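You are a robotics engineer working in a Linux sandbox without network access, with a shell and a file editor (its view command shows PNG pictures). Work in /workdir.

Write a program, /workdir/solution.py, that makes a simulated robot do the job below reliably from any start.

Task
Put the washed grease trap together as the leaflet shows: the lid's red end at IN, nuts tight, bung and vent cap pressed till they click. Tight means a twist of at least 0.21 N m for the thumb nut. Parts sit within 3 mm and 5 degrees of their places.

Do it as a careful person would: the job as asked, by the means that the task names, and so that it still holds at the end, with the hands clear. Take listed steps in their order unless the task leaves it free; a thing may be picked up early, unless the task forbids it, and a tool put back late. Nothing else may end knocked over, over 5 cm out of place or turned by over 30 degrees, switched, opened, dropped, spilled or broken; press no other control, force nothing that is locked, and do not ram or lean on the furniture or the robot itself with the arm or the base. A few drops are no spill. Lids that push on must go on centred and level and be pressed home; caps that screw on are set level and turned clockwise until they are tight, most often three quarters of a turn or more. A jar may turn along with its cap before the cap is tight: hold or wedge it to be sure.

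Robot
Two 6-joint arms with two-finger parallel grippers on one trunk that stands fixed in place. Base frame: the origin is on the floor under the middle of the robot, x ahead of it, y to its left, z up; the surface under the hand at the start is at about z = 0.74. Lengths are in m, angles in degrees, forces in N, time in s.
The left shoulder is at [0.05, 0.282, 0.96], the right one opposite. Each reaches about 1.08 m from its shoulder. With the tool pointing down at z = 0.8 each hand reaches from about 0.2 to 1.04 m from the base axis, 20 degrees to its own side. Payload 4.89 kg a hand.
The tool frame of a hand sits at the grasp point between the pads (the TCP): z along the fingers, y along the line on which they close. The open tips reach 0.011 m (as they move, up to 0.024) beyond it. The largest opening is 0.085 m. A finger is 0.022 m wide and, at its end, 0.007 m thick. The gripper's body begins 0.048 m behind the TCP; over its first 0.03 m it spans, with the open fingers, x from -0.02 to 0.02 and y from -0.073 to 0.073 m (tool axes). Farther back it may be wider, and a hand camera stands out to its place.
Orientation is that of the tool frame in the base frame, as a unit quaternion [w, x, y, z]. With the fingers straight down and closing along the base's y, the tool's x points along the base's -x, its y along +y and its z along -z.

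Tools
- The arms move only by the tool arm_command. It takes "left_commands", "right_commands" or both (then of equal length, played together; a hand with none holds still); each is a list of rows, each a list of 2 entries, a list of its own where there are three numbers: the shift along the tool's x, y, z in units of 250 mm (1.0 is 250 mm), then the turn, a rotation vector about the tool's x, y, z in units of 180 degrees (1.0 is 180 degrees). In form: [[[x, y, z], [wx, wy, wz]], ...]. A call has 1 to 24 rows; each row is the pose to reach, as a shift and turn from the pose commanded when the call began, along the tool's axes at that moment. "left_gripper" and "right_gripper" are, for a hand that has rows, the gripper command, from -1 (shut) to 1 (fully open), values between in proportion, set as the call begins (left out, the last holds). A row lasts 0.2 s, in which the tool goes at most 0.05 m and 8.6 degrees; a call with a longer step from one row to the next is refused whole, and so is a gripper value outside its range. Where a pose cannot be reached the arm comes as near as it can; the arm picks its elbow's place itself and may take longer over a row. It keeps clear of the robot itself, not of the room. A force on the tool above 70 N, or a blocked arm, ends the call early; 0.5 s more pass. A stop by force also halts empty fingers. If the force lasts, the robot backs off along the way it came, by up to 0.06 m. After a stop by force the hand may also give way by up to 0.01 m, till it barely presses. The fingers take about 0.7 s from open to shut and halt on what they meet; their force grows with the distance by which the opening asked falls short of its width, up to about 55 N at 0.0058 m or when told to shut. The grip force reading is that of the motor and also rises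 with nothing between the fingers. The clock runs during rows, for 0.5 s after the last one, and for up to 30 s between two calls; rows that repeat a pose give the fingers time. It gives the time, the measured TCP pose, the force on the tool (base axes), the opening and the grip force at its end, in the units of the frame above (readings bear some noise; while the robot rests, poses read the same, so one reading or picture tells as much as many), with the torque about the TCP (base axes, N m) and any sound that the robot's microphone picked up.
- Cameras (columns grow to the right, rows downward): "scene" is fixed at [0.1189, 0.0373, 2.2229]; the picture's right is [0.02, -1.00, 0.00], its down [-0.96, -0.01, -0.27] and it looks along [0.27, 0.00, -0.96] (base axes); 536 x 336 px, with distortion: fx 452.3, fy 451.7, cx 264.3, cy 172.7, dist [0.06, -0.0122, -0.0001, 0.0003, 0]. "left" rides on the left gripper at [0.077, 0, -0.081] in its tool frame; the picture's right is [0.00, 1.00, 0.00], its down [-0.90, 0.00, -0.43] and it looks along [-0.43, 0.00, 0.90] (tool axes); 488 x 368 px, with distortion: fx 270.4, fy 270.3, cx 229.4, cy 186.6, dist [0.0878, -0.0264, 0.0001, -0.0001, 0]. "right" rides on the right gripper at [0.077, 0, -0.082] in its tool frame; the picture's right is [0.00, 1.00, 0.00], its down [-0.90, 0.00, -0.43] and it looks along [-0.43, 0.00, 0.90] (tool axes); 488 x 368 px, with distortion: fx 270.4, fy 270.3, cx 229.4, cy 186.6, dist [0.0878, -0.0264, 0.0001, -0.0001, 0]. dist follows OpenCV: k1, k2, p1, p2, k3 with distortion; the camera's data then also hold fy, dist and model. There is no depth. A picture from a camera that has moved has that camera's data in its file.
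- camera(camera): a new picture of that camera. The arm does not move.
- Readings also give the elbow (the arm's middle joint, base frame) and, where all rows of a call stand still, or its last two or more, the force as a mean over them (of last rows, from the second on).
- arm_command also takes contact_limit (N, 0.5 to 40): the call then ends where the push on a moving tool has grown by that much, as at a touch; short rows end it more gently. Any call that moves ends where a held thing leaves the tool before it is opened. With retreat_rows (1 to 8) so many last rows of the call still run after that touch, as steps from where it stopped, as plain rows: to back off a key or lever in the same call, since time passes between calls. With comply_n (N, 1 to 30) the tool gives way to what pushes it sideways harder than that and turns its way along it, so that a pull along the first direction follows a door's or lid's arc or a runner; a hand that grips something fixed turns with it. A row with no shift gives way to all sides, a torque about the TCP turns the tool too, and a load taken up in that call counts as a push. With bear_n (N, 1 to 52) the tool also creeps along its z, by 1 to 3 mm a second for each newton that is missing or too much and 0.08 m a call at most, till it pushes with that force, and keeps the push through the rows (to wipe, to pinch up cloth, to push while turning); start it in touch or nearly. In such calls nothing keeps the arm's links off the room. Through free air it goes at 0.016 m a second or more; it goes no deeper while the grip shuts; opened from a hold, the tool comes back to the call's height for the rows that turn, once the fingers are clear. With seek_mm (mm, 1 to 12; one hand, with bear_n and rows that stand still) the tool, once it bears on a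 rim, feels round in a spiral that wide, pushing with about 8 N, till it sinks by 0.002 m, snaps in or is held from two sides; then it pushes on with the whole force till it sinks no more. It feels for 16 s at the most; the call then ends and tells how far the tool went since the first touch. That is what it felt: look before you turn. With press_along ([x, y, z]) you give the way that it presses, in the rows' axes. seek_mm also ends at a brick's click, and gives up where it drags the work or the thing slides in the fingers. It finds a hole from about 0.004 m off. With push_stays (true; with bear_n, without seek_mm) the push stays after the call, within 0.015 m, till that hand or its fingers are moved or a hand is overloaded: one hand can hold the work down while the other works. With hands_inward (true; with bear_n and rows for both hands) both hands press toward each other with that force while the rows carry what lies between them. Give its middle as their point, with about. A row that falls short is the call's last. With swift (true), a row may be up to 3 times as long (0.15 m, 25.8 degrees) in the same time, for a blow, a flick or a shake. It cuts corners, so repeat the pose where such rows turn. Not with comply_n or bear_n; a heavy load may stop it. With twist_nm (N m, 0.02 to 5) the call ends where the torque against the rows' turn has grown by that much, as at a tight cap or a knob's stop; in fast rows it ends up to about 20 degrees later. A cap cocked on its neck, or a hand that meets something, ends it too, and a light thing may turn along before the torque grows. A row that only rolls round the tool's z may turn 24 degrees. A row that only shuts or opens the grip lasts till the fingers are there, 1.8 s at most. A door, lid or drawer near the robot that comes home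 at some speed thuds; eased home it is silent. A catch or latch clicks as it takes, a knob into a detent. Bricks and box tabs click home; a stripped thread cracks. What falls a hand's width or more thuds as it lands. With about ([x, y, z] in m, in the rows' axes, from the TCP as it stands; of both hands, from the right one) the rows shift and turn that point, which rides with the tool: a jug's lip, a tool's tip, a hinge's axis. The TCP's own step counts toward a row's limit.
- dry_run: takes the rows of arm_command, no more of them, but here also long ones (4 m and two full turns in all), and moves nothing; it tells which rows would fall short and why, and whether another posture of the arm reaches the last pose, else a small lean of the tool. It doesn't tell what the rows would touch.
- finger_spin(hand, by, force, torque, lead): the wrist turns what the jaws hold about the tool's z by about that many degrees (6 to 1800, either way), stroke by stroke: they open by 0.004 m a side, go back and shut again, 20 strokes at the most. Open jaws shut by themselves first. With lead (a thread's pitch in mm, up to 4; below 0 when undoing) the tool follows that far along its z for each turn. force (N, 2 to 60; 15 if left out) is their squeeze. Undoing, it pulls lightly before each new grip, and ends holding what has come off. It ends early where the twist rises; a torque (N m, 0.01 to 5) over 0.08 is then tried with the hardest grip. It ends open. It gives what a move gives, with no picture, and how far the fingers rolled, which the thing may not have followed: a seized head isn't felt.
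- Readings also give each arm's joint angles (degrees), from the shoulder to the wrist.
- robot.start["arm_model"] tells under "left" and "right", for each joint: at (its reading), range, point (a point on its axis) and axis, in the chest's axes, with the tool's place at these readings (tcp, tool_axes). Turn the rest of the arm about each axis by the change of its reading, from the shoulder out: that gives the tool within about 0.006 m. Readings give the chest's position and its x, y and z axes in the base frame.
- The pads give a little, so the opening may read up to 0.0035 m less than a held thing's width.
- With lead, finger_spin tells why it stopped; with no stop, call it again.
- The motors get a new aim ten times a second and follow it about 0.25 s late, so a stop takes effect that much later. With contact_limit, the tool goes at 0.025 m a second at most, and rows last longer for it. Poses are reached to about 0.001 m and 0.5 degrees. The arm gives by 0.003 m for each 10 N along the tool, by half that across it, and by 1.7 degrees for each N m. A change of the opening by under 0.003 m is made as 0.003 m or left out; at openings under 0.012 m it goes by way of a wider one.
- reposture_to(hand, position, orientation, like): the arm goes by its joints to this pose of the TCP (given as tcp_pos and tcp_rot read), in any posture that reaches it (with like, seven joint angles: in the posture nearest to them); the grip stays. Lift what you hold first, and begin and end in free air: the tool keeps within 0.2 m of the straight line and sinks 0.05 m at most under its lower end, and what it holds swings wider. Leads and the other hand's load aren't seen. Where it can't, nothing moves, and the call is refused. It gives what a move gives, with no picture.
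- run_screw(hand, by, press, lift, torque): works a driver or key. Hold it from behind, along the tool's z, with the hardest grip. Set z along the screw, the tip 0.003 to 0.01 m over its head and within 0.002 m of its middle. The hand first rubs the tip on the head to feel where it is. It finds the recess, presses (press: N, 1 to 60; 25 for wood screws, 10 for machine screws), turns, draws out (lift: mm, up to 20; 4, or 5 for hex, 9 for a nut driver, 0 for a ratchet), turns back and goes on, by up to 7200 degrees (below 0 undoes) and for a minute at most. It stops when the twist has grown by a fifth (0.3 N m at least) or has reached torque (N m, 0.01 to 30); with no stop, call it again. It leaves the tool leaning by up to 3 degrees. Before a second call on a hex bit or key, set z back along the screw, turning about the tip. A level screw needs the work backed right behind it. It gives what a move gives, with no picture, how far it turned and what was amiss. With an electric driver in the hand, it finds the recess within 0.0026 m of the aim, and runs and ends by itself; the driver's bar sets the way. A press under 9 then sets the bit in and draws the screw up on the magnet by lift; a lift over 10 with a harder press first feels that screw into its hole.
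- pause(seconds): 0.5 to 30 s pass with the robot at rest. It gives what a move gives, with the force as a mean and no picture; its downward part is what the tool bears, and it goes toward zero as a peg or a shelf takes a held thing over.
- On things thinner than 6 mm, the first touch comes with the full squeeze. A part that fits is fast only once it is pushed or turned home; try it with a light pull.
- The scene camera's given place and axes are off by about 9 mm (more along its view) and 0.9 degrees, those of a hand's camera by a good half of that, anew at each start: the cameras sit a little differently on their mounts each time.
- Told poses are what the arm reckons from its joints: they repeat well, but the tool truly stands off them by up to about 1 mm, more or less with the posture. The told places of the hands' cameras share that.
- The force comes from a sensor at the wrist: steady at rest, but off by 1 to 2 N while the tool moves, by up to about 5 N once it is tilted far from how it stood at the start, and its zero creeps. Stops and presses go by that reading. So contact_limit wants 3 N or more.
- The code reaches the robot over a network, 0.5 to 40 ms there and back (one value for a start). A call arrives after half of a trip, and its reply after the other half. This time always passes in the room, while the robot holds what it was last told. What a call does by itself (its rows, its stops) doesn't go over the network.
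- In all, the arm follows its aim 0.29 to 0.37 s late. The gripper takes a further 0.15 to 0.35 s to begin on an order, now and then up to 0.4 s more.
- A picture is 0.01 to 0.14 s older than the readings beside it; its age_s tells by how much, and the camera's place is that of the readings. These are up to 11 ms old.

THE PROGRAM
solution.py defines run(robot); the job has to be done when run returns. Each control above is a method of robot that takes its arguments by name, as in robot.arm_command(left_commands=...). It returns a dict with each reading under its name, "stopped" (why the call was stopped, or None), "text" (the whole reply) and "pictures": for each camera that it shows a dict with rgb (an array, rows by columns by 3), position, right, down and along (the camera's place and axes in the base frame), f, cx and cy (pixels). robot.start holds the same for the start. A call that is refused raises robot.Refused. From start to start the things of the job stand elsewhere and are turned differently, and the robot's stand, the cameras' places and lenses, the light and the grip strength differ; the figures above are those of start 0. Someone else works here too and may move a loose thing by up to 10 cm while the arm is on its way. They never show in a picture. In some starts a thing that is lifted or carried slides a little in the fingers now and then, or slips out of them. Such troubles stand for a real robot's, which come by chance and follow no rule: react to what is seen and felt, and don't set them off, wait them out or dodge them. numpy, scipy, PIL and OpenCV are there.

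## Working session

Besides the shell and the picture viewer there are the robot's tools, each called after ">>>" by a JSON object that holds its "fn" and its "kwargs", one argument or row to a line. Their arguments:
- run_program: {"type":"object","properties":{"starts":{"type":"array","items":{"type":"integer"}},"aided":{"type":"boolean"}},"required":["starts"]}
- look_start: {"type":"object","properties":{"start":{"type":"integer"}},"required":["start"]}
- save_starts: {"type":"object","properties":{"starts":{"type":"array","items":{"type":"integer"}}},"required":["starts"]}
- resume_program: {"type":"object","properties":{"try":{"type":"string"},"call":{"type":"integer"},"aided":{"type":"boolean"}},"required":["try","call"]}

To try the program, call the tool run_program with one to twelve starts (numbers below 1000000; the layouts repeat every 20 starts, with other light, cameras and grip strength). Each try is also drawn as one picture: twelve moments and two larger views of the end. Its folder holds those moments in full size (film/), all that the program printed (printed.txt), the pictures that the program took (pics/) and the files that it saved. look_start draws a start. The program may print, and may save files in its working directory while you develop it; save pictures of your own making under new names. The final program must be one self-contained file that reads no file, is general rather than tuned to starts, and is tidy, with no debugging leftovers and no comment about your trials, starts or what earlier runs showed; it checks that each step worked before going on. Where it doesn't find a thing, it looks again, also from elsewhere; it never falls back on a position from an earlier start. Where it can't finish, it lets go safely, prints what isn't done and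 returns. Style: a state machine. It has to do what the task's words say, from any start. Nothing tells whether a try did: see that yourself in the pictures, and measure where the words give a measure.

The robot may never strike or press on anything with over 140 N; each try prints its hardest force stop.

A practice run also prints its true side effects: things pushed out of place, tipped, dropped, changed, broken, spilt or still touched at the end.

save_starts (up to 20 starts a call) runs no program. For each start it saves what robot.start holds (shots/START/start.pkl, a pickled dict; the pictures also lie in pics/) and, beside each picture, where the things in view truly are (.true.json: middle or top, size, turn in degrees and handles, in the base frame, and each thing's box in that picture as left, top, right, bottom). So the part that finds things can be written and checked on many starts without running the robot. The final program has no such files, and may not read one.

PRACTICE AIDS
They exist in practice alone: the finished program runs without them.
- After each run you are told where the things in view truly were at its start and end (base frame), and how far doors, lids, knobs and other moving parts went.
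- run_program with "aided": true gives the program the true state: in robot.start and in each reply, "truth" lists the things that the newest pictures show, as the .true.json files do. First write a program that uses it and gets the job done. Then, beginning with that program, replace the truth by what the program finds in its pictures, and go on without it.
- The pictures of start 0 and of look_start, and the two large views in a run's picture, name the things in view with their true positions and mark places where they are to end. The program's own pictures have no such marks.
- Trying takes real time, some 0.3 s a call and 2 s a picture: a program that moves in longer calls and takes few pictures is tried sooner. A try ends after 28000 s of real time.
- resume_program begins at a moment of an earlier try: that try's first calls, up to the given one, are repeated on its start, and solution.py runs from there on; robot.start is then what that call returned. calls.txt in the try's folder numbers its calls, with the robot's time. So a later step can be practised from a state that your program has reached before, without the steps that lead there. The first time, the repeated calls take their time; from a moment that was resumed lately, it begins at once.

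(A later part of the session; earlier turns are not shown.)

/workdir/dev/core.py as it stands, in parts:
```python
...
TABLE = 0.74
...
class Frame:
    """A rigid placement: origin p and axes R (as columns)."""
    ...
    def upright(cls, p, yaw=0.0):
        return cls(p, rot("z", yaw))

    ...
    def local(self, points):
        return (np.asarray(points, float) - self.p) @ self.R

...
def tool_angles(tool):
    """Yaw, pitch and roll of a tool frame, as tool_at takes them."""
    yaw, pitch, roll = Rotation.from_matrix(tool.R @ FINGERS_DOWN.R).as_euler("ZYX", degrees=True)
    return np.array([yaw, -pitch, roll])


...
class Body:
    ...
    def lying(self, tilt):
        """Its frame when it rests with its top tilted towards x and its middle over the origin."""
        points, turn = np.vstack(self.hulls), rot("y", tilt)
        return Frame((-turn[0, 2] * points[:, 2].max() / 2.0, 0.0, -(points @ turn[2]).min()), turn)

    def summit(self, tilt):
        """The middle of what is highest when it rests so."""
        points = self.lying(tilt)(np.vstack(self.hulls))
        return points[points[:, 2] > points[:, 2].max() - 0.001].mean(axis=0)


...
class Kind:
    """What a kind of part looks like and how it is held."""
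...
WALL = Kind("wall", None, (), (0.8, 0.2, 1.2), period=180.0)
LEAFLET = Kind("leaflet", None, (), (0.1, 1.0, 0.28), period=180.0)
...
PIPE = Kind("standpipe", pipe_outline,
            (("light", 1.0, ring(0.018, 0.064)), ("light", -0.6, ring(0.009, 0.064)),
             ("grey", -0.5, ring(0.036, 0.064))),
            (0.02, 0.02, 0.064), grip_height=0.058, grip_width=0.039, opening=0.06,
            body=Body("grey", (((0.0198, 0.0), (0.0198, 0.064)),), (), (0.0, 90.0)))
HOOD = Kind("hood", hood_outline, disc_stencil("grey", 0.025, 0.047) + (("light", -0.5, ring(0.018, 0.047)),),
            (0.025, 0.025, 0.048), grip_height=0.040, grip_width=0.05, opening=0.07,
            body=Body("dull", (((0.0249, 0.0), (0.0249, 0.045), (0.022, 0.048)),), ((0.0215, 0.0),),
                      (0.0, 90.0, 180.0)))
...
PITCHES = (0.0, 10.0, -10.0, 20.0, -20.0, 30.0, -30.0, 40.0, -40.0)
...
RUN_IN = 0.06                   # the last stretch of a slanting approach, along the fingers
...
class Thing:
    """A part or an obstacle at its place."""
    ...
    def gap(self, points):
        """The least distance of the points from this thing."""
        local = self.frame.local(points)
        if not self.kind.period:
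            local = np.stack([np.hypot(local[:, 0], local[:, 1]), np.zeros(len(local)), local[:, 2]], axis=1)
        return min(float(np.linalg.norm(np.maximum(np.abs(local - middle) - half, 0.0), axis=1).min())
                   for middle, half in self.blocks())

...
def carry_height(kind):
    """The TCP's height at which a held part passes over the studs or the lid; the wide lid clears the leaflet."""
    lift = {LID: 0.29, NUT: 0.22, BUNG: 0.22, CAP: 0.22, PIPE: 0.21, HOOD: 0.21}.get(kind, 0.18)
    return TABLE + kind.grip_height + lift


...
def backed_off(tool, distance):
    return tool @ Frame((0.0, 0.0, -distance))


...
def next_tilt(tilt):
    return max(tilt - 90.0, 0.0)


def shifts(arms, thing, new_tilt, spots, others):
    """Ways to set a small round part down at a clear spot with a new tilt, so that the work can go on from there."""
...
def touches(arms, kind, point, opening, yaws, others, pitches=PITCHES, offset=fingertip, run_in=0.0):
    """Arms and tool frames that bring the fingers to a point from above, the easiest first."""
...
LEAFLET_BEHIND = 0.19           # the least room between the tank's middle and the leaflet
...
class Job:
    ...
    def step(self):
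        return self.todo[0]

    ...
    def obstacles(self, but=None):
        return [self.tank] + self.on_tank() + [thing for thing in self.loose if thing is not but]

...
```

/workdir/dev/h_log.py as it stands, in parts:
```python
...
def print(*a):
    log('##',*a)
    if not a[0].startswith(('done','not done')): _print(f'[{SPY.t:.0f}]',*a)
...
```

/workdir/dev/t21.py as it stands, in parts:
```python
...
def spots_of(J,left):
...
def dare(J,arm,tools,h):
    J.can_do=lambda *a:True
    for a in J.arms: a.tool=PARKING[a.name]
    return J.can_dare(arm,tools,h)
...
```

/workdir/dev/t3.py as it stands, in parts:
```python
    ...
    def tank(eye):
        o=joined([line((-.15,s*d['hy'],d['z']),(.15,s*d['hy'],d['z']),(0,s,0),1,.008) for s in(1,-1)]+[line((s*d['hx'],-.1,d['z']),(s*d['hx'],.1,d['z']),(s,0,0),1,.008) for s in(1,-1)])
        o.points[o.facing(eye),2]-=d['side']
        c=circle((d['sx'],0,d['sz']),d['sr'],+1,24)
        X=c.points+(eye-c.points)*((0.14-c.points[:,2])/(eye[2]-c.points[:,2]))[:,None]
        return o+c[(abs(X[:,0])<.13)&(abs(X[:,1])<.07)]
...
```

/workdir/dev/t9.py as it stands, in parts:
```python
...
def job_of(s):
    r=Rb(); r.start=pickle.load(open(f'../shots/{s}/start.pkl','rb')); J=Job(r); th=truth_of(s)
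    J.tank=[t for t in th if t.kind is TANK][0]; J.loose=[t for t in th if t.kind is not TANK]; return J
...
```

View /workdir/dev/a.png

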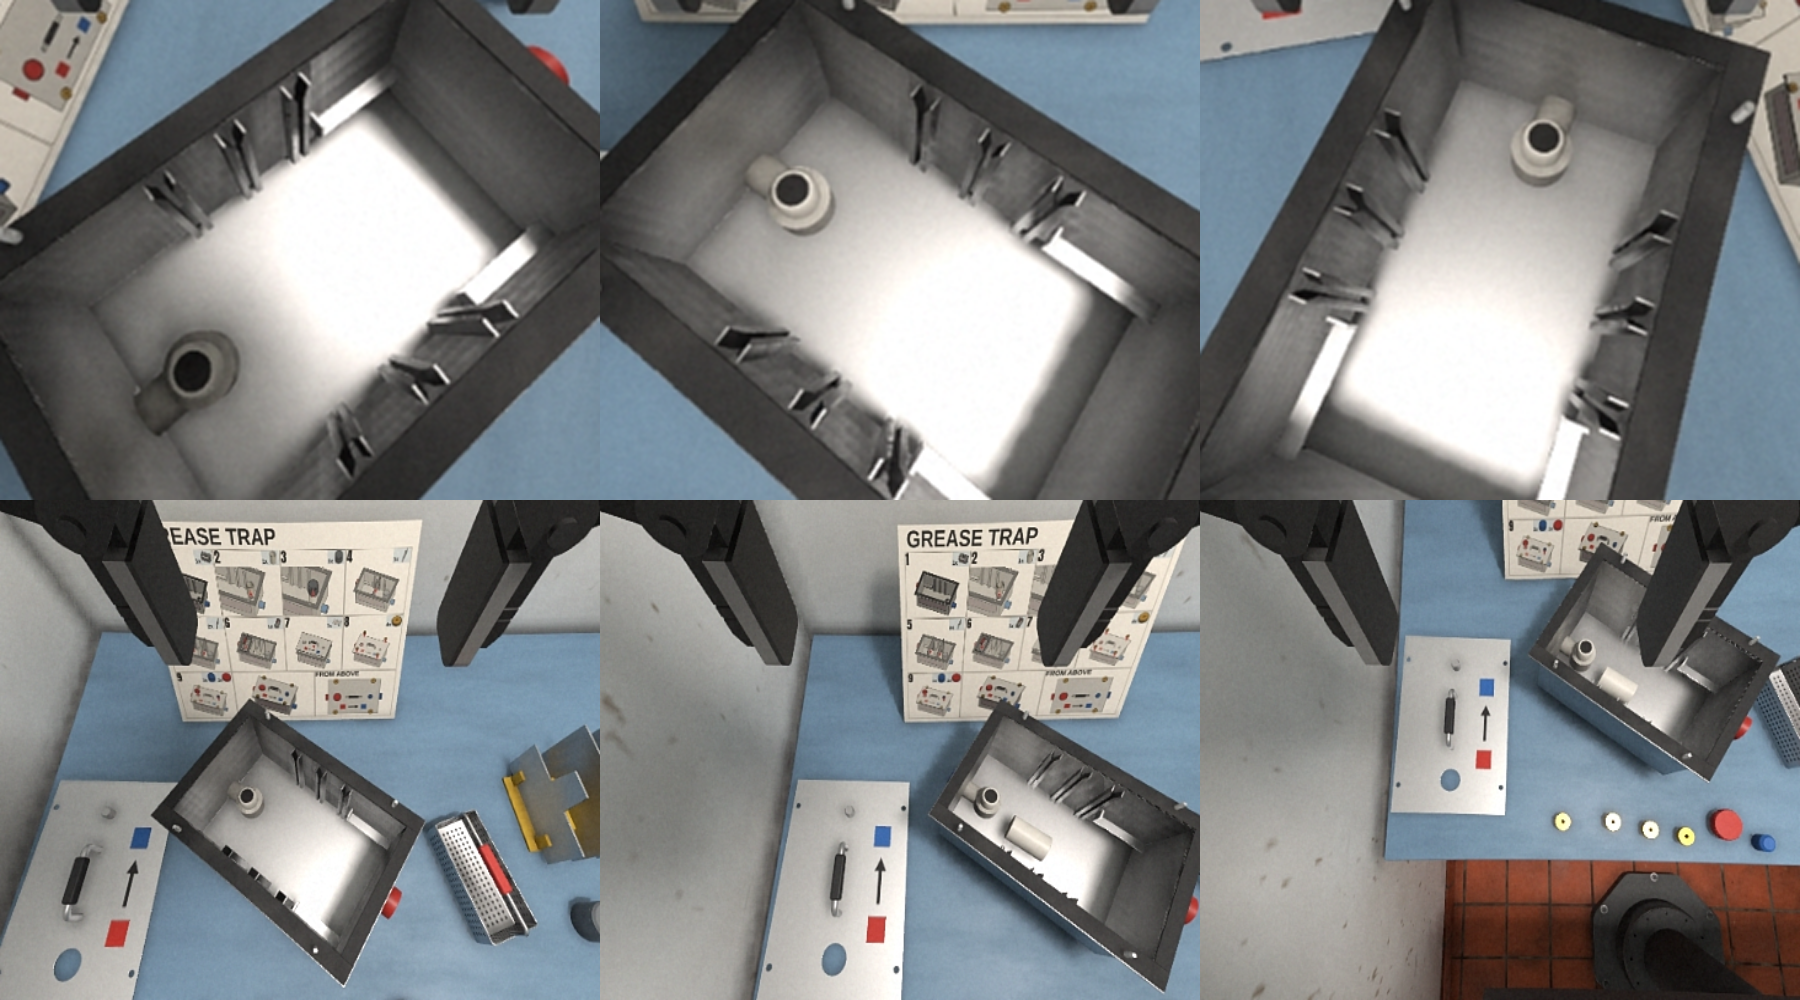

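```bash
cd /workdir; sed -n 1,22p dev/t21.py | cut -c1-200; cat > dev/t23.py <<'EOF'
from t21 import *
import core
RIBS=Kind("ribs",None,(),(0.053,0.005,0.134),period=180.); LEDGE=Kind("ledge",None,(),(0.037,0.005,0.04),period=180.)
rng=np.random.default_rng(int(sys.argv[1])); stat={}
for s in map(int,sys.argv[2:]):
    for kind in (PIPE,PIPE,HOOD):
        J=job_of(s); m=J.tank.frame.p; left=m[1]+.48; T=J.tank.frame
        while J.step.kind is not kind:
            J.loose=[t for t in J.loose if t.kind is not J.step.kind]; J.todo.pop(0)
        J.loose=[t for t in J.loose if t.kind is not kind]
        J.bounds=[Thing(WALL,Frame((m[0],left+WALL.size[1],TABLE))),Thing(LEAFLET,Frame(m+(LEAFLET_BEHIND+LEAFLET.size[0],0,0)))]
        inner=[Thing(RIBS,T@Frame((0,y,0))) for y in(-.077,.077)]+[Thing(LEDGE,T@Frame((-.1,y,0))) for y in(-.077,.077)]+[Thing(PIPE,T@Frame((.095,0,-.009 if kind is PIPE else .034)))]
        J.table=np.array([[m[0]-.28,-.5],[.95,-.5],[.95,left],[m[0]-.28,left]],np.float32)
        while 1:
            q=rng.uniform((-.13,-.08,.004),(.13,.08,.004)); tilt=float(rng.choice({PIPE:[90],HOOD:[0,90,90]}[kind])); yaw=rng.uniform(0,360)
            th=Thing(kind,T@Frame.upright(q,yaw),tilt); pts=(th.frame@kind.body.lying(tilt))(np.vstack(kind.body.hulls))
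            if all(t.gap(pts)>0 for t in inner) and (abs(T.local(pts)[:,:2])<(.137,.082)).all() and np.hypot(q[0]-.1,q[1])>.045: break
        J.spots=spots_of(J,left); J.bounds+=inner; got=None; t0=time.time()
        for t in sorted({next_tilt(th.tilt),th.tilt}):
            for sh in shifts(J.arms,th,t,J.spots,J.obstacles()+J.bounds):
                if dare(J,sh.arm,[backed_off(x,RUN_IN) for x in (sh.take,sh.put)],carry_height(kind)): got=sh; break
            if got: break
        r='take%d'%tool_angles(got.take)[1] if got else ''
        if not got:
            op=touches(J.arms,kind,th.frame(kind.body.summit(th.tilt)),0.,np.arange(0,360,15.),J.obstacles()+J.bounds,PITCHES+(50.,-50.),run_in=RUN_IN)
            r='drag%d'%tool_angles(op[0][1])[1] if op else 'NONE'
        stat.setdefault((kind.name,int(tilt)),[]).append(f'{r}@{q[0]*1e3:.0f},{q[1]*1e3:.0f},{yaw%180:.0f}')
for k in sorted(stat): print(k,' '.join(stat[k]))
EOF
(timeout 550 dev/py t23.py 1 0 1 2 3 4 5 6 7 > /tmp/o1 2>&1 & timeout 550 dev/py t23.py 2 9 11 12 13 14 15 17 19 > /tmp/o2 2>&1; wait); cat /tmp/o1 /tmp/o2
```

```text
from t9 import *
def spots_of(J,left):
    class S(Search):
        def __init__(s):
            s.pixel=.004; s.x,s.y=np.meshgrid(*(np.arange(l,h,.004) for l,h in WORK_AREA.T),indexing='ij')
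        @property
        def bare(s):
            P=np.stack([s.x,s.y,s.x*0+TABLE],-1); m=J.tank.frame.p
            b=(s.x>m[0]-.28)&(s.y<left)&(s.x<m[0]+.2)&(s.y>m[1]-.6)
            for t in [J.tank]+J.loose:
                b&=~(np.abs(t.frame.local(P)[...,:2])<np.array(t.kind.size[:2])+.01+.15*t.kind.size[2]).all(-1)
            return b
    return S().clear_spots(J.tank.frame.p)
def dare(J,arm,tools,h):
    J.can_do=lambda *a:True
    for a in J.arms: a.tool=PARKING[a.name]
    return J.can_dare(arm,tools,h)
if __name__=='__main__':
  rng=np.random.default_rng(int(sys.argv[1]))
  for s in map(int,sys.argv[2:]):
    for kind in (PIPE,HOOD,NUT,BUNG,CAP):
        J=job_of(s); m=J.tank.frame.p; left=m[1]+.48
('hood', 0) drag0@65,-35,166 NONE@79,-49,130 drag-40@-111,-39,46
('hood', 90) drag0@-91,-3,152 drag0@-56,-30,28 drag0@-31,-19,6 drag0@-80,6,163 drag0@-101,-5,42
('standpipe', 90) drag0@-49,-12,147 drag-20@-95,-16,94 drag0@7,-7,51 drag0@2,2,53 drag0@38,35,101 drag-19@-74,22,167 drag0@-62,-13,48 drag0@-31,36,155 drag0@-32,-13,164 drag0@-13,-21,73 drag-20@-81,-17,123 drag0@6,-31,159 drag-20@-15,-47,6 drag-20@-81,28,57 drag0@-22,-6,114 drag0@-29,-26,151
('hood', 0) drag0@-59,25,156 drag0@-75,-10,103 drag0@-17,-43,129
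('hood', 90) drag0@-13,-2,1 drag0@-8,14,69 drag0@-56,-2,169 drag0@-28,37,150 drag0@-34,-41,170
('standpipe', 90) drag0@-62,-32,33 drag0@26,37,20 drag0@48,-17,125 drag0@-42,4,36 drag0@-14,-29,140 drag0@-35,4,53 drag0@-11,27,132 drag0@37,-22,31 drag0@-53,24,55 drag0@5,28,149 drag0@-40,27,95 drag0@-90,-11,176 drag0@-102,-11,75 drag0@-40,-1,112 drag0@-49,-7,19 drag0@34,-2,100
```

```bash
cd /workdir; cmp solution.py dev/clean_033.py && echo same
```

```text
same
```

>>> {"fn": "run_program", "kwargs": {
  "starts": [524,525,526,527,528,529,530,531,532,533,534,535]
}}

```text
start 524: the program ran to its end; ended at 1705 s after 650 calls; force stops 0; side effects: none; picture: runs/034_start524/film.png
truly, at the start (base frame, m): grease trap tank middle [0.506, 0.245, 0.819], turned -93.0 degrees; baffle plate middle [0.614, -0.163, 0.811], turned -123.0 degrees; weir plate middle [0.637, -0.128, 0.811], turned -123.0 degrees; baffle plate middle [0.593, -0.196, 0.811], turned -123.0 degrees; scrap basket middle [0.6, -0.001, 0.787], turned -77.0 degrees; standpipe middle [0.312, -0.066, 0.772], turned -138.0 degrees; pipe hood middle [0.428, -0.008, 0.764], turned 166.0 degrees; grease trap lid middle [0.439, 0.573, 0.764], turned 4.0 degrees; thumb nut middle [0.316, 0.381, 0.748], turned 101.0 degrees; thumb nut middle [0.324, 0.327, 0.748], turned -115.0 degrees; thumb nut middle [0.305, 0.266, 0.748], turned 88.0 degrees; thumb nut middle [0.338, 0.176, 0.748], turned 179.0 degrees; inspection bung middle [0.322, 0.102, 0.75], turned 152.0 degrees; vent cap middle [0.296, -0.005, 0.752], turned 28.0 degrees; baffle holder middle [0.615, -0.161, 0.758], turned -123.0 degrees; filter cup middle [0.535, -0.32, 0.755], turned -90.0 degrees
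truly, at the end (base frame, m): grease trap tank middle [0.504, 0.246, 0.819], turned -93.0 degrees; grease trap lid middle [0.503, 0.247, 0.905], turned -93.0 degrees; thumb nut middle [0.416, 0.361, 0.893], turned 83.0 degrees; thumb nut middle [0.604, 0.351, 0.893], turned -130.0 degrees; thumb nut middle [0.593, 0.132, 0.893], turned 72.0 degrees; thumb nut middle [0.405, 0.141, 0.893], turned 105.0 degrees; inspection bung middle [0.508, 0.347, 0.889], turned -120.0 degrees; vent cap middle [0.498, 0.147, 0.898], turned 25.0 degrees
done: standpipe on the outlet stub
hood on the standpipe: the hood is not where it was
done: hood on the standpipe
done: weir in the middle slot
done: baffle in the slot towards OUT
done: baffle in the slot towards IN
basket on its ledges: it slipped out of the fingers
done: basket on its ledges
done: lid with its red end at IN
thumb nut 1 tight: the thumb nut is not between the fingers
done: thumb nut 1 tight
done: thumb nut 2 tight
done: thumb nut 3 tight
done: thumb nut 4 tight
done: bung clicked in
done: vent cap clicked on
the grease trap is put together

start 525: the program ran to its end; ended at 1659 s after 652 calls; force stops 0; side effects: none; picture: runs/034_start525/film.png
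truly, at the start (base frame, m): grease trap tank middle [0.523, 0.134, 0.819], turned -90.0 degrees; baffle plate middle [0.566, -0.252, 0.811], turned -122.0 degrees; weir plate middle [0.588, -0.216, 0.811], turned -122.0 degrees; baffle plate middle [0.544, -0.285, 0.811], turned -122.0 degrees; scrap basket middle [0.446, -0.09, 0.787], turned -92.0 degrees; standpipe middle [0.395, -0.241, 0.772], turned -1.0 degrees; pipe hood middle [0.322, -0.282, 0.764], turned -85.0 degrees; grease trap lid middle [0.534, 0.467, 0.764], turned 3.0 degrees; thumb nut middle [0.305, 0.298, 0.748], turned 167.0 degrees; thumb nut middle [0.354, 0.233, 0.748], turned 120.0 degrees; thumb nut middle [0.37, 0.176, 0.748], turned -120.0 degrees; thumb nut middle [0.377, 0.087, 0.748], turned 120.0 degrees; inspection bung middle [0.341, 0.008, 0.75], turned 93.0 degrees; vent cap middle [0.296, -0.119, 0.752], turned -12.0 degrees; baffle holder middle [0.567, -0.25, 0.758], turned -122.0 degrees; filter cup middle [0.535, -0.42, 0.755], turned -90.0 degrees
truly, at the end (base frame, m): grease trap tank middle [0.523, 0.133, 0.819], turned -90.0 degrees; grease trap lid middle [0.524, 0.132, 0.905], turned -90.0 degrees; thumb nut middle [0.617, 0.023, 0.893], turned 118.0 degrees; thumb nut middle [0.43, 0.244, 0.893], turned 146.0 degrees; thumb nut middle [0.618, 0.243, 0.893], turned -131.0 degrees; thumb nut middle [0.429, 0.024, 0.893], turned 111.0 degrees; inspection bung middle [0.525, 0.232, 0.889], turned 78.0 degrees; vent cap middle [0.524, 0.032, 0.898], turned 3.0 degrees
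done: standpipe on the outlet stub
done: hood on the standpipe
done: weir in the middle slot
done: baffle in the slot towards OUT
done: baffle in the slot towards IN
done: basket on its ledges
done: lid with its red end at IN
done: thumb nut 1 tight
done: thumb nut 2 tight
done: thumb nut 3 tight
done: thumb nut 4 tight
done: bung clicked in
done: vent cap clicked on
the grease trap is put together

start 526: the program ran to its end; ended at 1531 s after 554 calls; force stops 0; side effects: none; picture: runs/034_start526/film.png
truly, at the start (base frame, m): grease trap tank middle [0.537, 0.138, 0.819], turned -87.0 degrees; baffle plate middle [0.594, -0.247, 0.811], turned -60.0 degrees; weir plate middle [0.573, -0.211, 0.811], turned -60.0 degrees; baffle plate middle [0.614, -0.282, 0.811], turned -60.0 degrees; scrap basket middle [0.531, -0.097, 0.787], turned -96.0 degrees; standpipe middle [0.395, -0.167, 0.772], turned 89.0 degrees; pipe hood middle [0.425, -0.253, 0.764], turned 105.0 degrees; grease trap lid middle [0.546, 0.475, 0.764], turned -163.0 degrees; thumb nut middle [0.379, 0.291, 0.748], turned 37.0 degrees; thumb nut middle [0.355, 0.231, 0.748], turned -84.0 degrees; thumb nut middle [0.362, 0.155, 0.748], turned -55.0 degrees; thumb nut middle [0.354, 0.089, 0.748], turned -16.0 degrees; inspection bung middle [0.36, 0.013, 0.75], turned 130.0 degrees; vent cap middle [0.381, -0.085, 0.752], turned -144.0 degrees; baffle holder middle [0.593, -0.246, 0.758], turned -60.0 degrees; filter cup middle [0.585, -0.42, 0.755], turned -90.0 degrees
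truly, at the end (base frame, m): grease trap tank middle [0.536, 0.139, 0.819], turned -87.0 degrees; grease trap lid middle [0.534, 0.139, 0.905], turned -87.0 degrees; thumb nut middle [0.448, 0.023, 0.893], turned 48.0 degrees; thumb nut middle [0.623, 0.254, 0.893], turned -101.0 degrees; thumb nut middle [0.436, 0.243, 0.893], turned -54.0 degrees; thumb nut middle [0.636, 0.034, 0.893], turned -35.0 degrees; inspection bung middle [0.529, 0.239, 0.889], turned 104.0 degrees; vent cap middle [0.54, 0.039, 0.898], turned -142.0 degrees
done: standpipe on the outlet stub
done: hood on the standpipe
done: weir in the middle slot
done: baffle in the slot towards OUT
done: baffle in the slot towards IN
done: basket on its ledges
done: lid with its red end at IN
done: thumb nut 1 tight
done: thumb nut 2 tight
done: thumb nut 3 tight
done: thumb nut 4 tight
done: bung clicked in
done: vent cap clicked on
the grease trap is put together

start 527: the program ran to its end; ended at 2104 s after 853 calls; force stops 0; side effects: none; picture: runs/034_start527/film.png
truly, at the start (base frame, m): grease trap tank middle [0.596, 0.164, 0.819], turned 5.0 degrees; baffle plate middle [0.589, -0.213, 0.811], turned -80.0 degrees; weir plate middle [0.582, -0.172, 0.811], turned -80.0 degrees; baffle plate middle [0.596, -0.252, 0.811], turned -80.0 degrees; scrap basket middle [0.664, -0.049, 0.787], turned -100.0 degrees; standpipe middle [0.45, -0.009, 0.772], turned -47.0 degrees; pipe hood middle [0.376, -0.202, 0.764], turned -171.0 degrees; grease trap lid middle [0.517, 0.509, 0.764], turned -172.0 degrees; thumb nut middle [0.464, 0.334, 0.748], turned 109.0 degrees; thumb nut middle [0.374, 0.276, 0.748], turned -27.0 degrees; thumb nut middle [0.342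, 0.211, 0.748], turned -78.0 degrees; thumb nut middle [0.323, 0.15, 0.748], turned 141.0 degrees; inspection bung middle [0.349, 0.057, 0.75], turned 94.0 degrees; vent cap middle [0.329, -0.094, 0.752], turned -41.0 degrees; baffle holder middle [0.589, -0.211, 0.758], turned -80.0 degrees; bearing ring middle [0.475, -0.33, 0.744], turned -90.0 degrees
truly, at the end (base frame, m): grease trap tank middle [0.596, 0.164, 0.819], turned 5.0 degrees; grease trap lid middle [0.595, 0.164, 0.905], turned 5.0 degrees; thumb nut middle [0.713, 0.08, 0.893], turned 36.0 degrees; thumb nut middle [0.478, 0.249, 0.893], turned -72.0 degrees; thumb nut middle [0.494, 0.061, 0.893], turned -101.0 degrees; thumb nut middle [0.697, 0.268, 0.893], turned 141.0 degrees; inspection bung middle [0.496, 0.156, 0.889], turned 114.0 degrees; vent cap middle [0.695, 0.173, 0.898], turned 11.0 degrees
standpipe on the outlet stub: the standpipe is not in sight
standpipe on the outlet stub: the standpipe is not between the fingers
standpipe on the outlet stub: it stands -15 mm over its seat
done: standpipe on the outlet stub
done: hood on the standpipe
done: weir in the middle slot
done: baffle in the slot towards OUT
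done: baffle in the slot towards IN
done: basket on its ledges
done: lid with its red end at IN
done: thumb nut 1 tight
done: thumb nut 2 tight
done: thumb nut 3 tight
done: thumb nut 4 tight
done: bung clicked in
vent cap clicked on: it has not clicked
vent cap clicked on: it has not clicked
done: vent cap clicked on
the grease trap is put together

start 528: the program ran to its end; ended at 2297 s after 914 calls; force stops 0; side effects: none; picture: runs/034_start528/film.png
truly, at the start (base frame, m): grease trap tank middle [0.473, 0.267, 0.819], turned -93.0 degrees; baffle plate middle [0.549, -0.168, 0.811], turned -111.0 degrees; weir plate middle [0.564, -0.129, 0.811], turned -111.0 degrees; baffle plate middle [0.535, -0.206, 0.811], turned -111.0 degrees; scrap basket middle [0.491, 0.005, 0.787], turned 104.0 degrees; standpipe middle [0.338, -0.206, 0.772], turned 87.0 degrees; pipe hood middle [0.286, -0.107, 0.764], turned -4.0 degrees; grease trap lid middle [0.393, 0.603, 0.764], turned 1.0 degrees; thumb nut middle [0.271, 0.388, 0.748], turned 153.0 degrees; thumb nut middle [0.321, 0.218, 0.748], turned 27.0 degrees; thumb nut middle [0.254, 0.267, 0.748], turned 180.0 degrees; thumb nut middle [0.319, 0.159, 0.748], turned -178.0 degrees; inspection bung middle [0.286, 0.1, 0.75], turned 82.0 degrees; vent cap middle [0.239, 0.163, 0.752], turned -166.0 degrees; baffle holder middle [0.55, -0.167, 0.758], turned -111.0 degrees; filter cup middle [0.485, -0.32, 0.755], turned -90.0 degrees
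truly, at the end (base frame, m): 
done: standpipe on the outlet stub
done: hood on the standpipe
done: weir in the middle slot
done: baffle in the slot towards OUT
done: baffle in the slot towards IN
done: basket on its ledges
done: lid with its red end at IN
done: thumb nut 1 tight
done: thumb nut 2 tight
thumb nut 3 tight: it slipped out of the fingers
done: thumb nut 3 tight
done: thumb nut 4 tight
done: bung clicked in
vent cap clicked on: it slipped out of the fingers
vent cap clicked on: it slipped out of the fingers
vent cap clicked on: it slipped out of the fingers
vent cap clicked on: neither hand can get at the vent cap
vent cap clicked on: neither hand can get at the vent cap
vent cap clicked on: neither hand can get at the vent cap
vent cap clicked on: neither hand can get at the vent cap
vent cap clicked on: neither hand can get at the vent cap
not done: vent cap clicked on

start 529: the program ran to its end; ended at 1599 s after 600 calls; force stops 0; side effects: none; picture: runs/034_start529/film.png
truly, at the start (base frame, m): grease trap tank middle [0.741, 0.149, 0.819], turned 179.0 degrees; baffle plate middle [0.829, -0.26, 0.811], turned -105.0 degrees; weir plate middle [0.84, -0.219, 0.811], turned -105.0 degrees; baffle plate middle [0.819, -0.298, 0.811], turned -105.0 degrees; scrap basket middle [0.794, -0.067, 0.787], turned 1.0 degrees; standpipe middle [0.478, -0.093, 0.772], turned 59.0 degrees; pipe hood middle [0.622, -0.111, 0.764], turned 166.0 degrees; grease trap lid middle [0.662, 0.449, 0.764], turned 73.0 degrees; thumb nut middle [0.467, 0.271, 0.748], turned -98.0 degrees; thumb nut middle [0.497, 0.216, 0.748], turned -28.0 degrees; thumb nut middle [0.521, 0.165, 0.748], turned 90.0 degrees; thumb nut middle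 [0.517, 0.096, 0.748], turned -67.0 degrees; inspection bung middle [0.51, 0.01, 0.75], turned 89.0 degrees; vent cap middle [0.705, -0.036, 0.752], turned 56.0 degrees; bearing ring middle [0.625, -0.38, 0.744], turned -90.0 degrees; knurled nut middle [0.545, -0.38, 0.749], turned 90.0 degrees
truly, at the end (base frame, m): grease trap tank middle [0.741, 0.149, 0.819], turned 179.0 degrees; grease trap lid middle [0.74, 0.149, 0.905], turned 180.0 degrees; thumb nut middle [0.852, 0.242, 0.893], turned -114.0 degrees; thumb nut middle [0.63, 0.057, 0.893], turned -49.0 degrees; thumb nut middle [0.85, 0.054, 0.893], turned 70.0 degrees; thumb nut middle [0.632, 0.245, 0.893], turned -90.0 degrees; inspection bung middle [0.84, 0.148, 0.889], turned 104.0 degrees; vent cap middle [0.64, 0.15, 0.898], turned 41.0 degrees
done: standpipe on the outlet stub
done: hood on the standpipe
done: weir in the middle slot
done: baffle in the slot towards OUT
done: baffle in the slot towards IN
done: basket on its ledges
done: lid with its red end at IN
done: thumb nut 1 tight
done: thumb nut 2 tight
done: thumb nut 3 tight
done: thumb nut 4 tight
done: bung clicked in
done: vent cap clicked on
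the grease trap is put together

start 530: the program ran to its end; ended at 1543 s after 570 calls; force stops 0; side effects: none; picture: runs/034_start530/film.png
truly, at the start (base frame, m): grease trap tank middle [0.677, 0.131, 0.819], turned -88.0 degrees; baffle plate middle [0.79, -0.248, 0.811], turned -97.0 degrees; weir plate middle [0.794, -0.207, 0.811], turned -97.0 degrees; baffle plate middle [0.785, -0.288, 0.811], turned -97.0 degrees; scrap basket middle [0.611, -0.133, 0.787], turned -64.0 degrees; standpipe middle [0.54, -0.289, 0.772], turned 38.0 degrees; pipe hood middle [0.459, -0.111, 0.764], turned 108.0 degrees; grease trap lid middle [0.674, 0.451, 0.764], turned -5.0 degrees; thumb nut middle [0.429, 0.332, 0.748], turned -21.0 degrees; thumb nut middle [0.531, 0.256, 0.748], turned 34.0 degrees; thumb nut middle [0.471, 0.276, 0.748], turned 60.0 degrees; thumb nut middle [0.444, 0.2, 0.748], turned -59.0 degrees; inspection bung middle [0.514, 0.179, 0.75], turned -168.0 degrees; vent cap middle [0.47, -0.011, 0.752], turned -128.0 degrees; knurled nut middle [0.495, -0.38, 0.749], turned 90.0 degrees; bearing ring middle [0.575, -0.38, 0.744], turned -90.0 degrees
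truly, at the end (base frame, m): grease trap tank middle [0.676, 0.131, 0.819], turned -88.0 degrees; grease trap lid middle [0.675, 0.131, 0.905], turned -88.0 degrees; thumb nut middle [0.578, 0.237, 0.893], turned -31.0 degrees; thumb nut middle [0.587, 0.017, 0.893], turned -13.0 degrees; thumb nut middle [0.775, 0.025, 0.893], turned 31.0 degrees; thumb nut middle [0.766, 0.245, 0.893], turned -65.0 degrees; inspection bung middle [0.672, 0.231, 0.889], turned 165.0 degrees; vent cap middle [0.679, 0.031, 0.898], turned -143.0 degrees
done: standpipe on the outlet stub
done: hood on the standpipe
done: weir in the middle slot
done: baffle in the slot towards OUT
done: baffle in the slot towards IN
done: basket on its ledges
done: lid with its red end at IN
done: thumb nut 1 tight
done: thumb nut 2 tight
done: thumb nut 3 tight
done: thumb nut 4 tight
done: bung clicked in
done: vent cap clicked on
the grease trap is put together

start 531: the program ran to its end; ended at 1592 s after 601 calls; force stops 0; side effects: none; picture: runs/034_start531/film.png
truly, at the start (base frame, m): grease trap tank middle [0.599, 0.085, 0.819], turned 85.0 degrees; baffle plate middle [0.468, -0.323, 0.811], turned -97.0 degrees; weir plate middle [0.473, -0.281, 0.811], turned -97.0 degrees; baffle plate middle [0.463, -0.362, 0.811], turned -97.0 degrees; scrap basket middle [0.64, -0.187, 0.787], turned -90.0 degrees; standpipe middle [0.331, -0.274, 0.772], turned -158.0 degrees; pipe hood middle [0.455, -0.207, 0.764], turned -90.0 degrees; grease trap lid middle [0.498, 0.432, 0.764], turned 3.0 degrees; thumb nut middle [0.33, 0.148, 0.748], turned 161.0 degrees; thumb nut middle [0.404, 0.2, 0.748], turned 163.0 degrees; thumb nut middle [0.413, 0.114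, 0.748], turned 151.0 degrees; thumb nut middle [0.379, 0.038, 0.748], turned 175.0 degrees; inspection bung middle [0.43, -0.039, 0.75], turned -166.0 degrees; vent cap middle [0.427, -0.109, 0.752], turned 29.0 degrees; filter cup middle [0.585, -0.47, 0.755], turned -90.0 degrees; baffle holder middle [0.468, -0.321, 0.758], turned -97.0 degrees
truly, at the end (base frame, m): grease trap tank middle [0.598, 0.085, 0.819], turned 85.0 degrees; scrap basket middle [0.589, -0.014, 0.827], turned -95.0 degrees; grease trap lid middle [0.598, 0.083, 0.905], turned 85.0 degrees; thumb nut middle [0.682, -0.033, 0.893], turned 156.0 degrees; thumb nut middle [0.514, 0.203, 0.893], turned 153.0 degrees; thumb nut middle [0.494, -0.016, 0.893], turned 119.0 degrees; thumb nut middle [0.702, 0.186, 0.893], turned 174.0 degrees; inspection bung middle [0.589, -0.016, 0.889], turned 174.0 degrees; vent cap middle [0.607, 0.183, 0.898], turned 39.0 degrees
done: standpipe on the outlet stub
done: hood on the standpipe
done: weir in the middle slot
done: baffle in the slot towards OUT
done: baffle in the slot towards IN
done: basket on its ledges
done: lid with its red end at IN
done: thumb nut 1 tight
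done: thumb nut 2 tight
done: thumb nut 3 tight
done: thumb nut 4 tight
done: bung clicked in
done: vent cap clicked on
the grease trap is put together

start 532: the program ran to its end; ended at 1562 s after 594 calls; force stops 0; side effects: none; picture: runs/034_start532/film.png
truly, at the start (base frame, m): grease trap tank middle [0.672, 0.301, 0.819], turned -86.0 degrees; baffle plate middle [0.579, -0.086, 0.811], turned -96.0 degrees; weir plate middle [0.584, -0.044, 0.811], turned -96.0 degrees; baffle plate middle [0.575, -0.126, 0.811], turned -96.0 degrees; scrap basket middle [0.581, 0.063, 0.787], turned 91.0 degrees; standpipe middle [0.417, -0.125, 0.772], turned -140.0 degrees; pipe hood middle [0.441, 0.026, 0.764], turned 113.0 degrees; grease trap lid middle [0.623, 0.611, 0.764], turned -3.0 degrees; thumb nut middle [0.398, 0.445, 0.748], turned -108.0 degrees; thumb nut middle [0.486, 0.4, 0.748], turned 61.0 degrees; thumb nut middle [0.522, 0.211, 0.748], turned -179.0 degrees; thumb nut middle [0.496, 0.326, 0.748], turned -157.0 degrees; inspection bung middle [0.431, 0.296, 0.75], turned 102.0 degrees; vent cap middle [0.393, 0.111, 0.752], turned -56.0 degrees; baffle holder middle [0.58, -0.084, 0.758], turned -96.0 degrees; bearing ring middle [0.525, -0.23, 0.744], turned -90.0 degrees
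truly, at the end (base frame, m): grease trap tank middle [0.672, 0.301, 0.819], turned -86.0 degrees; grease trap lid middle [0.671, 0.302, 0.905], turned -86.0 degrees; thumb nut middle [0.758, 0.417, 0.893], turned -153.0 degrees; thumb nut middle [0.772, 0.197, 0.893], turned 19.0 degrees; thumb nut middle [0.585, 0.185, 0.893], turned 153.0 degrees; thumb nut middle [0.571, 0.405, 0.893], turned -160.0 degrees; inspection bung middle [0.665, 0.402, 0.889], turned 166.0 degrees; vent cap middle [0.678, 0.203, 0.898], turned -67.0 degrees
done: standpipe on the outlet stub
done: hood on the standpipe
done: weir in the middle slot
done: baffle in the slot towards OUT
done: baffle in the slot towards IN
done: basket on its ledges
done: lid with its red end at IN
done: thumb nut 1 tight
done: thumb nut 2 tight
done: thumb nut 3 tight
done: thumb nut 4 tight
done: bung clicked in
done: vent cap clicked on
the grease trap is put together

start 533: the program ran to its end; ended at 1525 s after 562 calls; force stops 0; side effects: none; picture: runs/034_start533/film.png
truly, at the start (base frame, m): grease trap tank middle [0.611, 0.234, 0.819], turned -90.0 degrees; baffle plate middle [0.605, -0.153, 0.811], turned -121.0 degrees; weir plate middle [0.627, -0.117, 0.811], turned -121.0 degrees; baffle plate middle [0.584, -0.187, 0.811], turned -121.0 degrees; scrap basket middle [0.596, 0.011, 0.787], turned -90.0 degrees; standpipe middle [0.485, -0.066, 0.772], turned 173.0 degrees; pipe hood middle [0.405, -0.119, 0.764], turned 58.0 degrees; grease trap lid middle [0.549, 0.55, 0.764], turned 11.0 degrees; thumb nut middle [0.472, 0.378, 0.748], turned 78.0 degrees; thumb nut middle [0.417, 0.332, 0.748], turned 70.0 degrees; thumb nut middle [0.398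, 0.278, 0.748], turned -40.0 degrees; thumb nut middle [0.404, 0.221, 0.748], turned 30.0 degrees; inspection bung middle [0.46, 0.054, 0.75], turned -80.0 degrees; vent cap middle [0.386, 0.131, 0.752], turned -50.0 degrees; baffle holder middle [0.606, -0.151, 0.758], turned -121.0 degrees; bearing ring middle [0.525, -0.28, 0.744], turned -90.0 degrees
truly, at the end (base frame, m): grease trap tank middle [0.611, 0.234, 0.819], turned -90.0 degrees; grease trap lid middle [0.611, 0.234, 0.905], turned -90.0 degrees; thumb nut middle [0.517, 0.124, 0.893], turned 43.0 degrees; thumb nut middle [0.705, 0.124, 0.893], turned 7.0 degrees; thumb nut middle [0.705, 0.344, 0.893], turned -64.0 degrees; thumb nut middle [0.517, 0.344, 0.893], turned 85.0 degrees; inspection bung middle [0.611, 0.334, 0.889], turned -95.0 degrees; vent cap middle [0.611, 0.134, 0.898], turned -66.0 degrees
done: standpipe on the outlet stub
done: hood on the standpipe
done: weir in the middle slot
done: baffle in the slot towards OUT
done: baffle in the slot towards IN
done: basket on its ledges
done: lid with its red end at IN
done: thumb nut 1 tight
done: thumb nut 2 tight
done: thumb nut 3 tight
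done: thumb nut 4 tight
done: bung clicked in
done: vent cap clicked on
the grease trap is put together

start 534: the program ran to its end; ended at 1512 s after 573 calls; force stops 0; side effects: none; picture: runs/034_start534/film.png
truly, at the start (base frame, m): grease trap tank middle [0.496, 0.183, 0.819], turned -91.0 degrees; baffle plate middle [0.547, -0.231, 0.811], turned -67.0 degrees; weir plate middle [0.531, -0.192, 0.811], turned -67.0 degrees; baffle plate middle [0.563, -0.268, 0.811], turned -67.0 degrees; scrap basket middle [0.548, -0.072, 0.787], turned -107.0 degrees; standpipe middle [0.414, -0.063, 0.772], turned -61.0 degrees; pipe hood middle [0.355, -0.151, 0.764], turned -169.0 degrees; grease trap lid middle [0.501, 0.517, 0.764], turned 6.0 degrees; thumb nut middle [0.349, 0.356, 0.748], turned -78.0 degrees; thumb nut middle [0.354, 0.296, 0.748], turned 74.0 degrees; thumb nut middle [0.341, 0.207, 0.748], turned -163.0 degrees; thumb nut middle [0.28, 0.164, 0.748], turned 102.0 degrees; inspection bung middle [0.33, 0.079, 0.75], turned 99.0 degrees; vent cap middle [0.296, -0.062, 0.752], turned 133.0 degrees; grease trap leaflet middle [0.765, 0.133, 0.873], turned -87.0 degrees; baffle holder middle [0.546, -0.229, 0.758], turned -67.0 degrees
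truly, at the end (base frame, m): grease trap tank middle [0.496, 0.184, 0.819], turned -91.0 degrees; scrap basket middle [0.497, 0.285, 0.827], turned -91.0 degrees; grease trap lid middle [0.496, 0.185, 0.905], turned -91.0 degrees; thumb nut middle [0.404, 0.296, 0.893], turned -116.0 degrees; thumb nut middle [0.4, 0.076, 0.893], turned 119.0 degrees; thumb nut middle [0.592, 0.292, 0.893], turned 172.0 degrees; thumb nut middle [0.588, 0.072, 0.893], turned 98.0 degrees; inspection bung middle [0.498, 0.285, 0.889], turned 114.0 degrees; vent cap middle [0.495, 0.085, 0.898], turned 132.0 degrees
done: standpipe on the outlet stub
done: hood on the standpipe
done: weir in the middle slot
done: baffle in the slot towards OUT
done: baffle in the slot towards IN
done: basket on its ledges
done: lid with its red end at IN
done: thumb nut 1 tight
done: thumb nut 2 tight
done: thumb nut 3 tight
done: thumb nut 4 tight
done: bung clicked in
done: vent cap clicked on
the grease trap is put together

start 535: the program ran to its end; ended at 2156 s after 869 calls; force stops 0; side effects: none; picture: runs/034_start535/film.png
truly, at the start (base frame, m): grease trap tank middle [0.632, 0.298, 0.819], turned 55.0 degrees; baffle plate middle [0.685, -0.148, 0.811], turned -82.0 degrees; weir plate middle [0.68, -0.107, 0.811], turned -82.0 degrees; baffle plate middle [0.691, -0.188, 0.811], turned -82.0 degrees; scrap basket middle [0.581, 0.011, 0.787], turned 110.0 degrees; standpipe middle [0.403, -0.065, 0.772], turned -134.0 degrees; pipe hood middle [0.526, -0.157, 0.764], turned -7.0 degrees; grease trap lid middle [0.573, 0.621, 0.764], turned -2.0 degrees; thumb nut middle [0.406, 0.418, 0.748], turned -119.0 degrees; thumb nut middle [0.406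, 0.331, 0.748], turned -45.0 degrees; thumb nut middle [0.395, 0.266, 0.748], turned 3.0 degrees; thumb nut middle [0.386, 0.207, 0.748], turned 57.0 degrees; inspection bung middle [0.405, 0.137, 0.75], turned 87.0 degrees; vent cap middle [0.379, 0.078, 0.752], turned -30.0 degrees; baffle holder middle [0.685, -0.146, 0.758], turned -82.0 degrees; bearing ring middle [0.525, -0.28, 0.744], turned -90.0 degrees
truly, at the end (base frame, m): grease trap tank middle [0.632, 0.298, 0.819], turned 55.0 degrees; grease trap lid middle [0.632, 0.297, 0.905], turned 55.0 degrees; thumb nut middle [0.647, 0.154, 0.893], turned -167.0 degrees; thumb nut middle [0.492, 0.261, 0.893], turned -71.0 degrees; thumb nut middle [0.772, 0.335, 0.893], turned 49.0 degrees; thumb nut middle [0.617, 0.442, 0.893], turned 74.0 degrees; inspection bung middle [0.575, 0.215, 0.889], turned 93.0 degrees; vent cap middle [0.689, 0.379, 0.898], turned 11.0 degrees
done: standpipe on the outlet stub
hood on the standpipe: the hood is not between the fingers
done: hood on the standpipe
done: weir in the middle slot
done: baffle in the slot towards OUT
done: baffle in the slot towards IN
done: basket on its ledges
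done: lid with its red end at IN
done: thumb nut 1 tight
done: thumb nut 2 tight
thumb nut 3 tight: it slipped out of the fingers
done: thumb nut 3 tight
done: thumb nut 4 tight
done: bung clicked in
done: vent cap clicked on
the grease trap is put together
```

```bash
cd /workdir; ls runs/034_start528/pics/*.png | tail -62 | xargs -n1 basename | sed 's/.png//' | tr '\n' ' '
```

```text
598_left 619_left 643_left 648_left 652_left 655_left 668_left 695_left 699_left 703_left 706_left 736_right 740_right 745_right 747_right 750_left 752_left 757_left 763_left 769_left 785_left 787_left 792_right 794_right 800_left 806_left 813_left 828_left 830_left 833_right 835_right 842_left 848_left 863_left 869_left 875_left 878_left 880_left 884_right 886_right 894_left 900_left 906_left 909_left 911_left 914_right 916_right 922_left 928_left 931_left 933_left 936_right 938_right 944_left 950_left 954_left 956_left 959_right 961_right 967_left 973_left 979_left 
```

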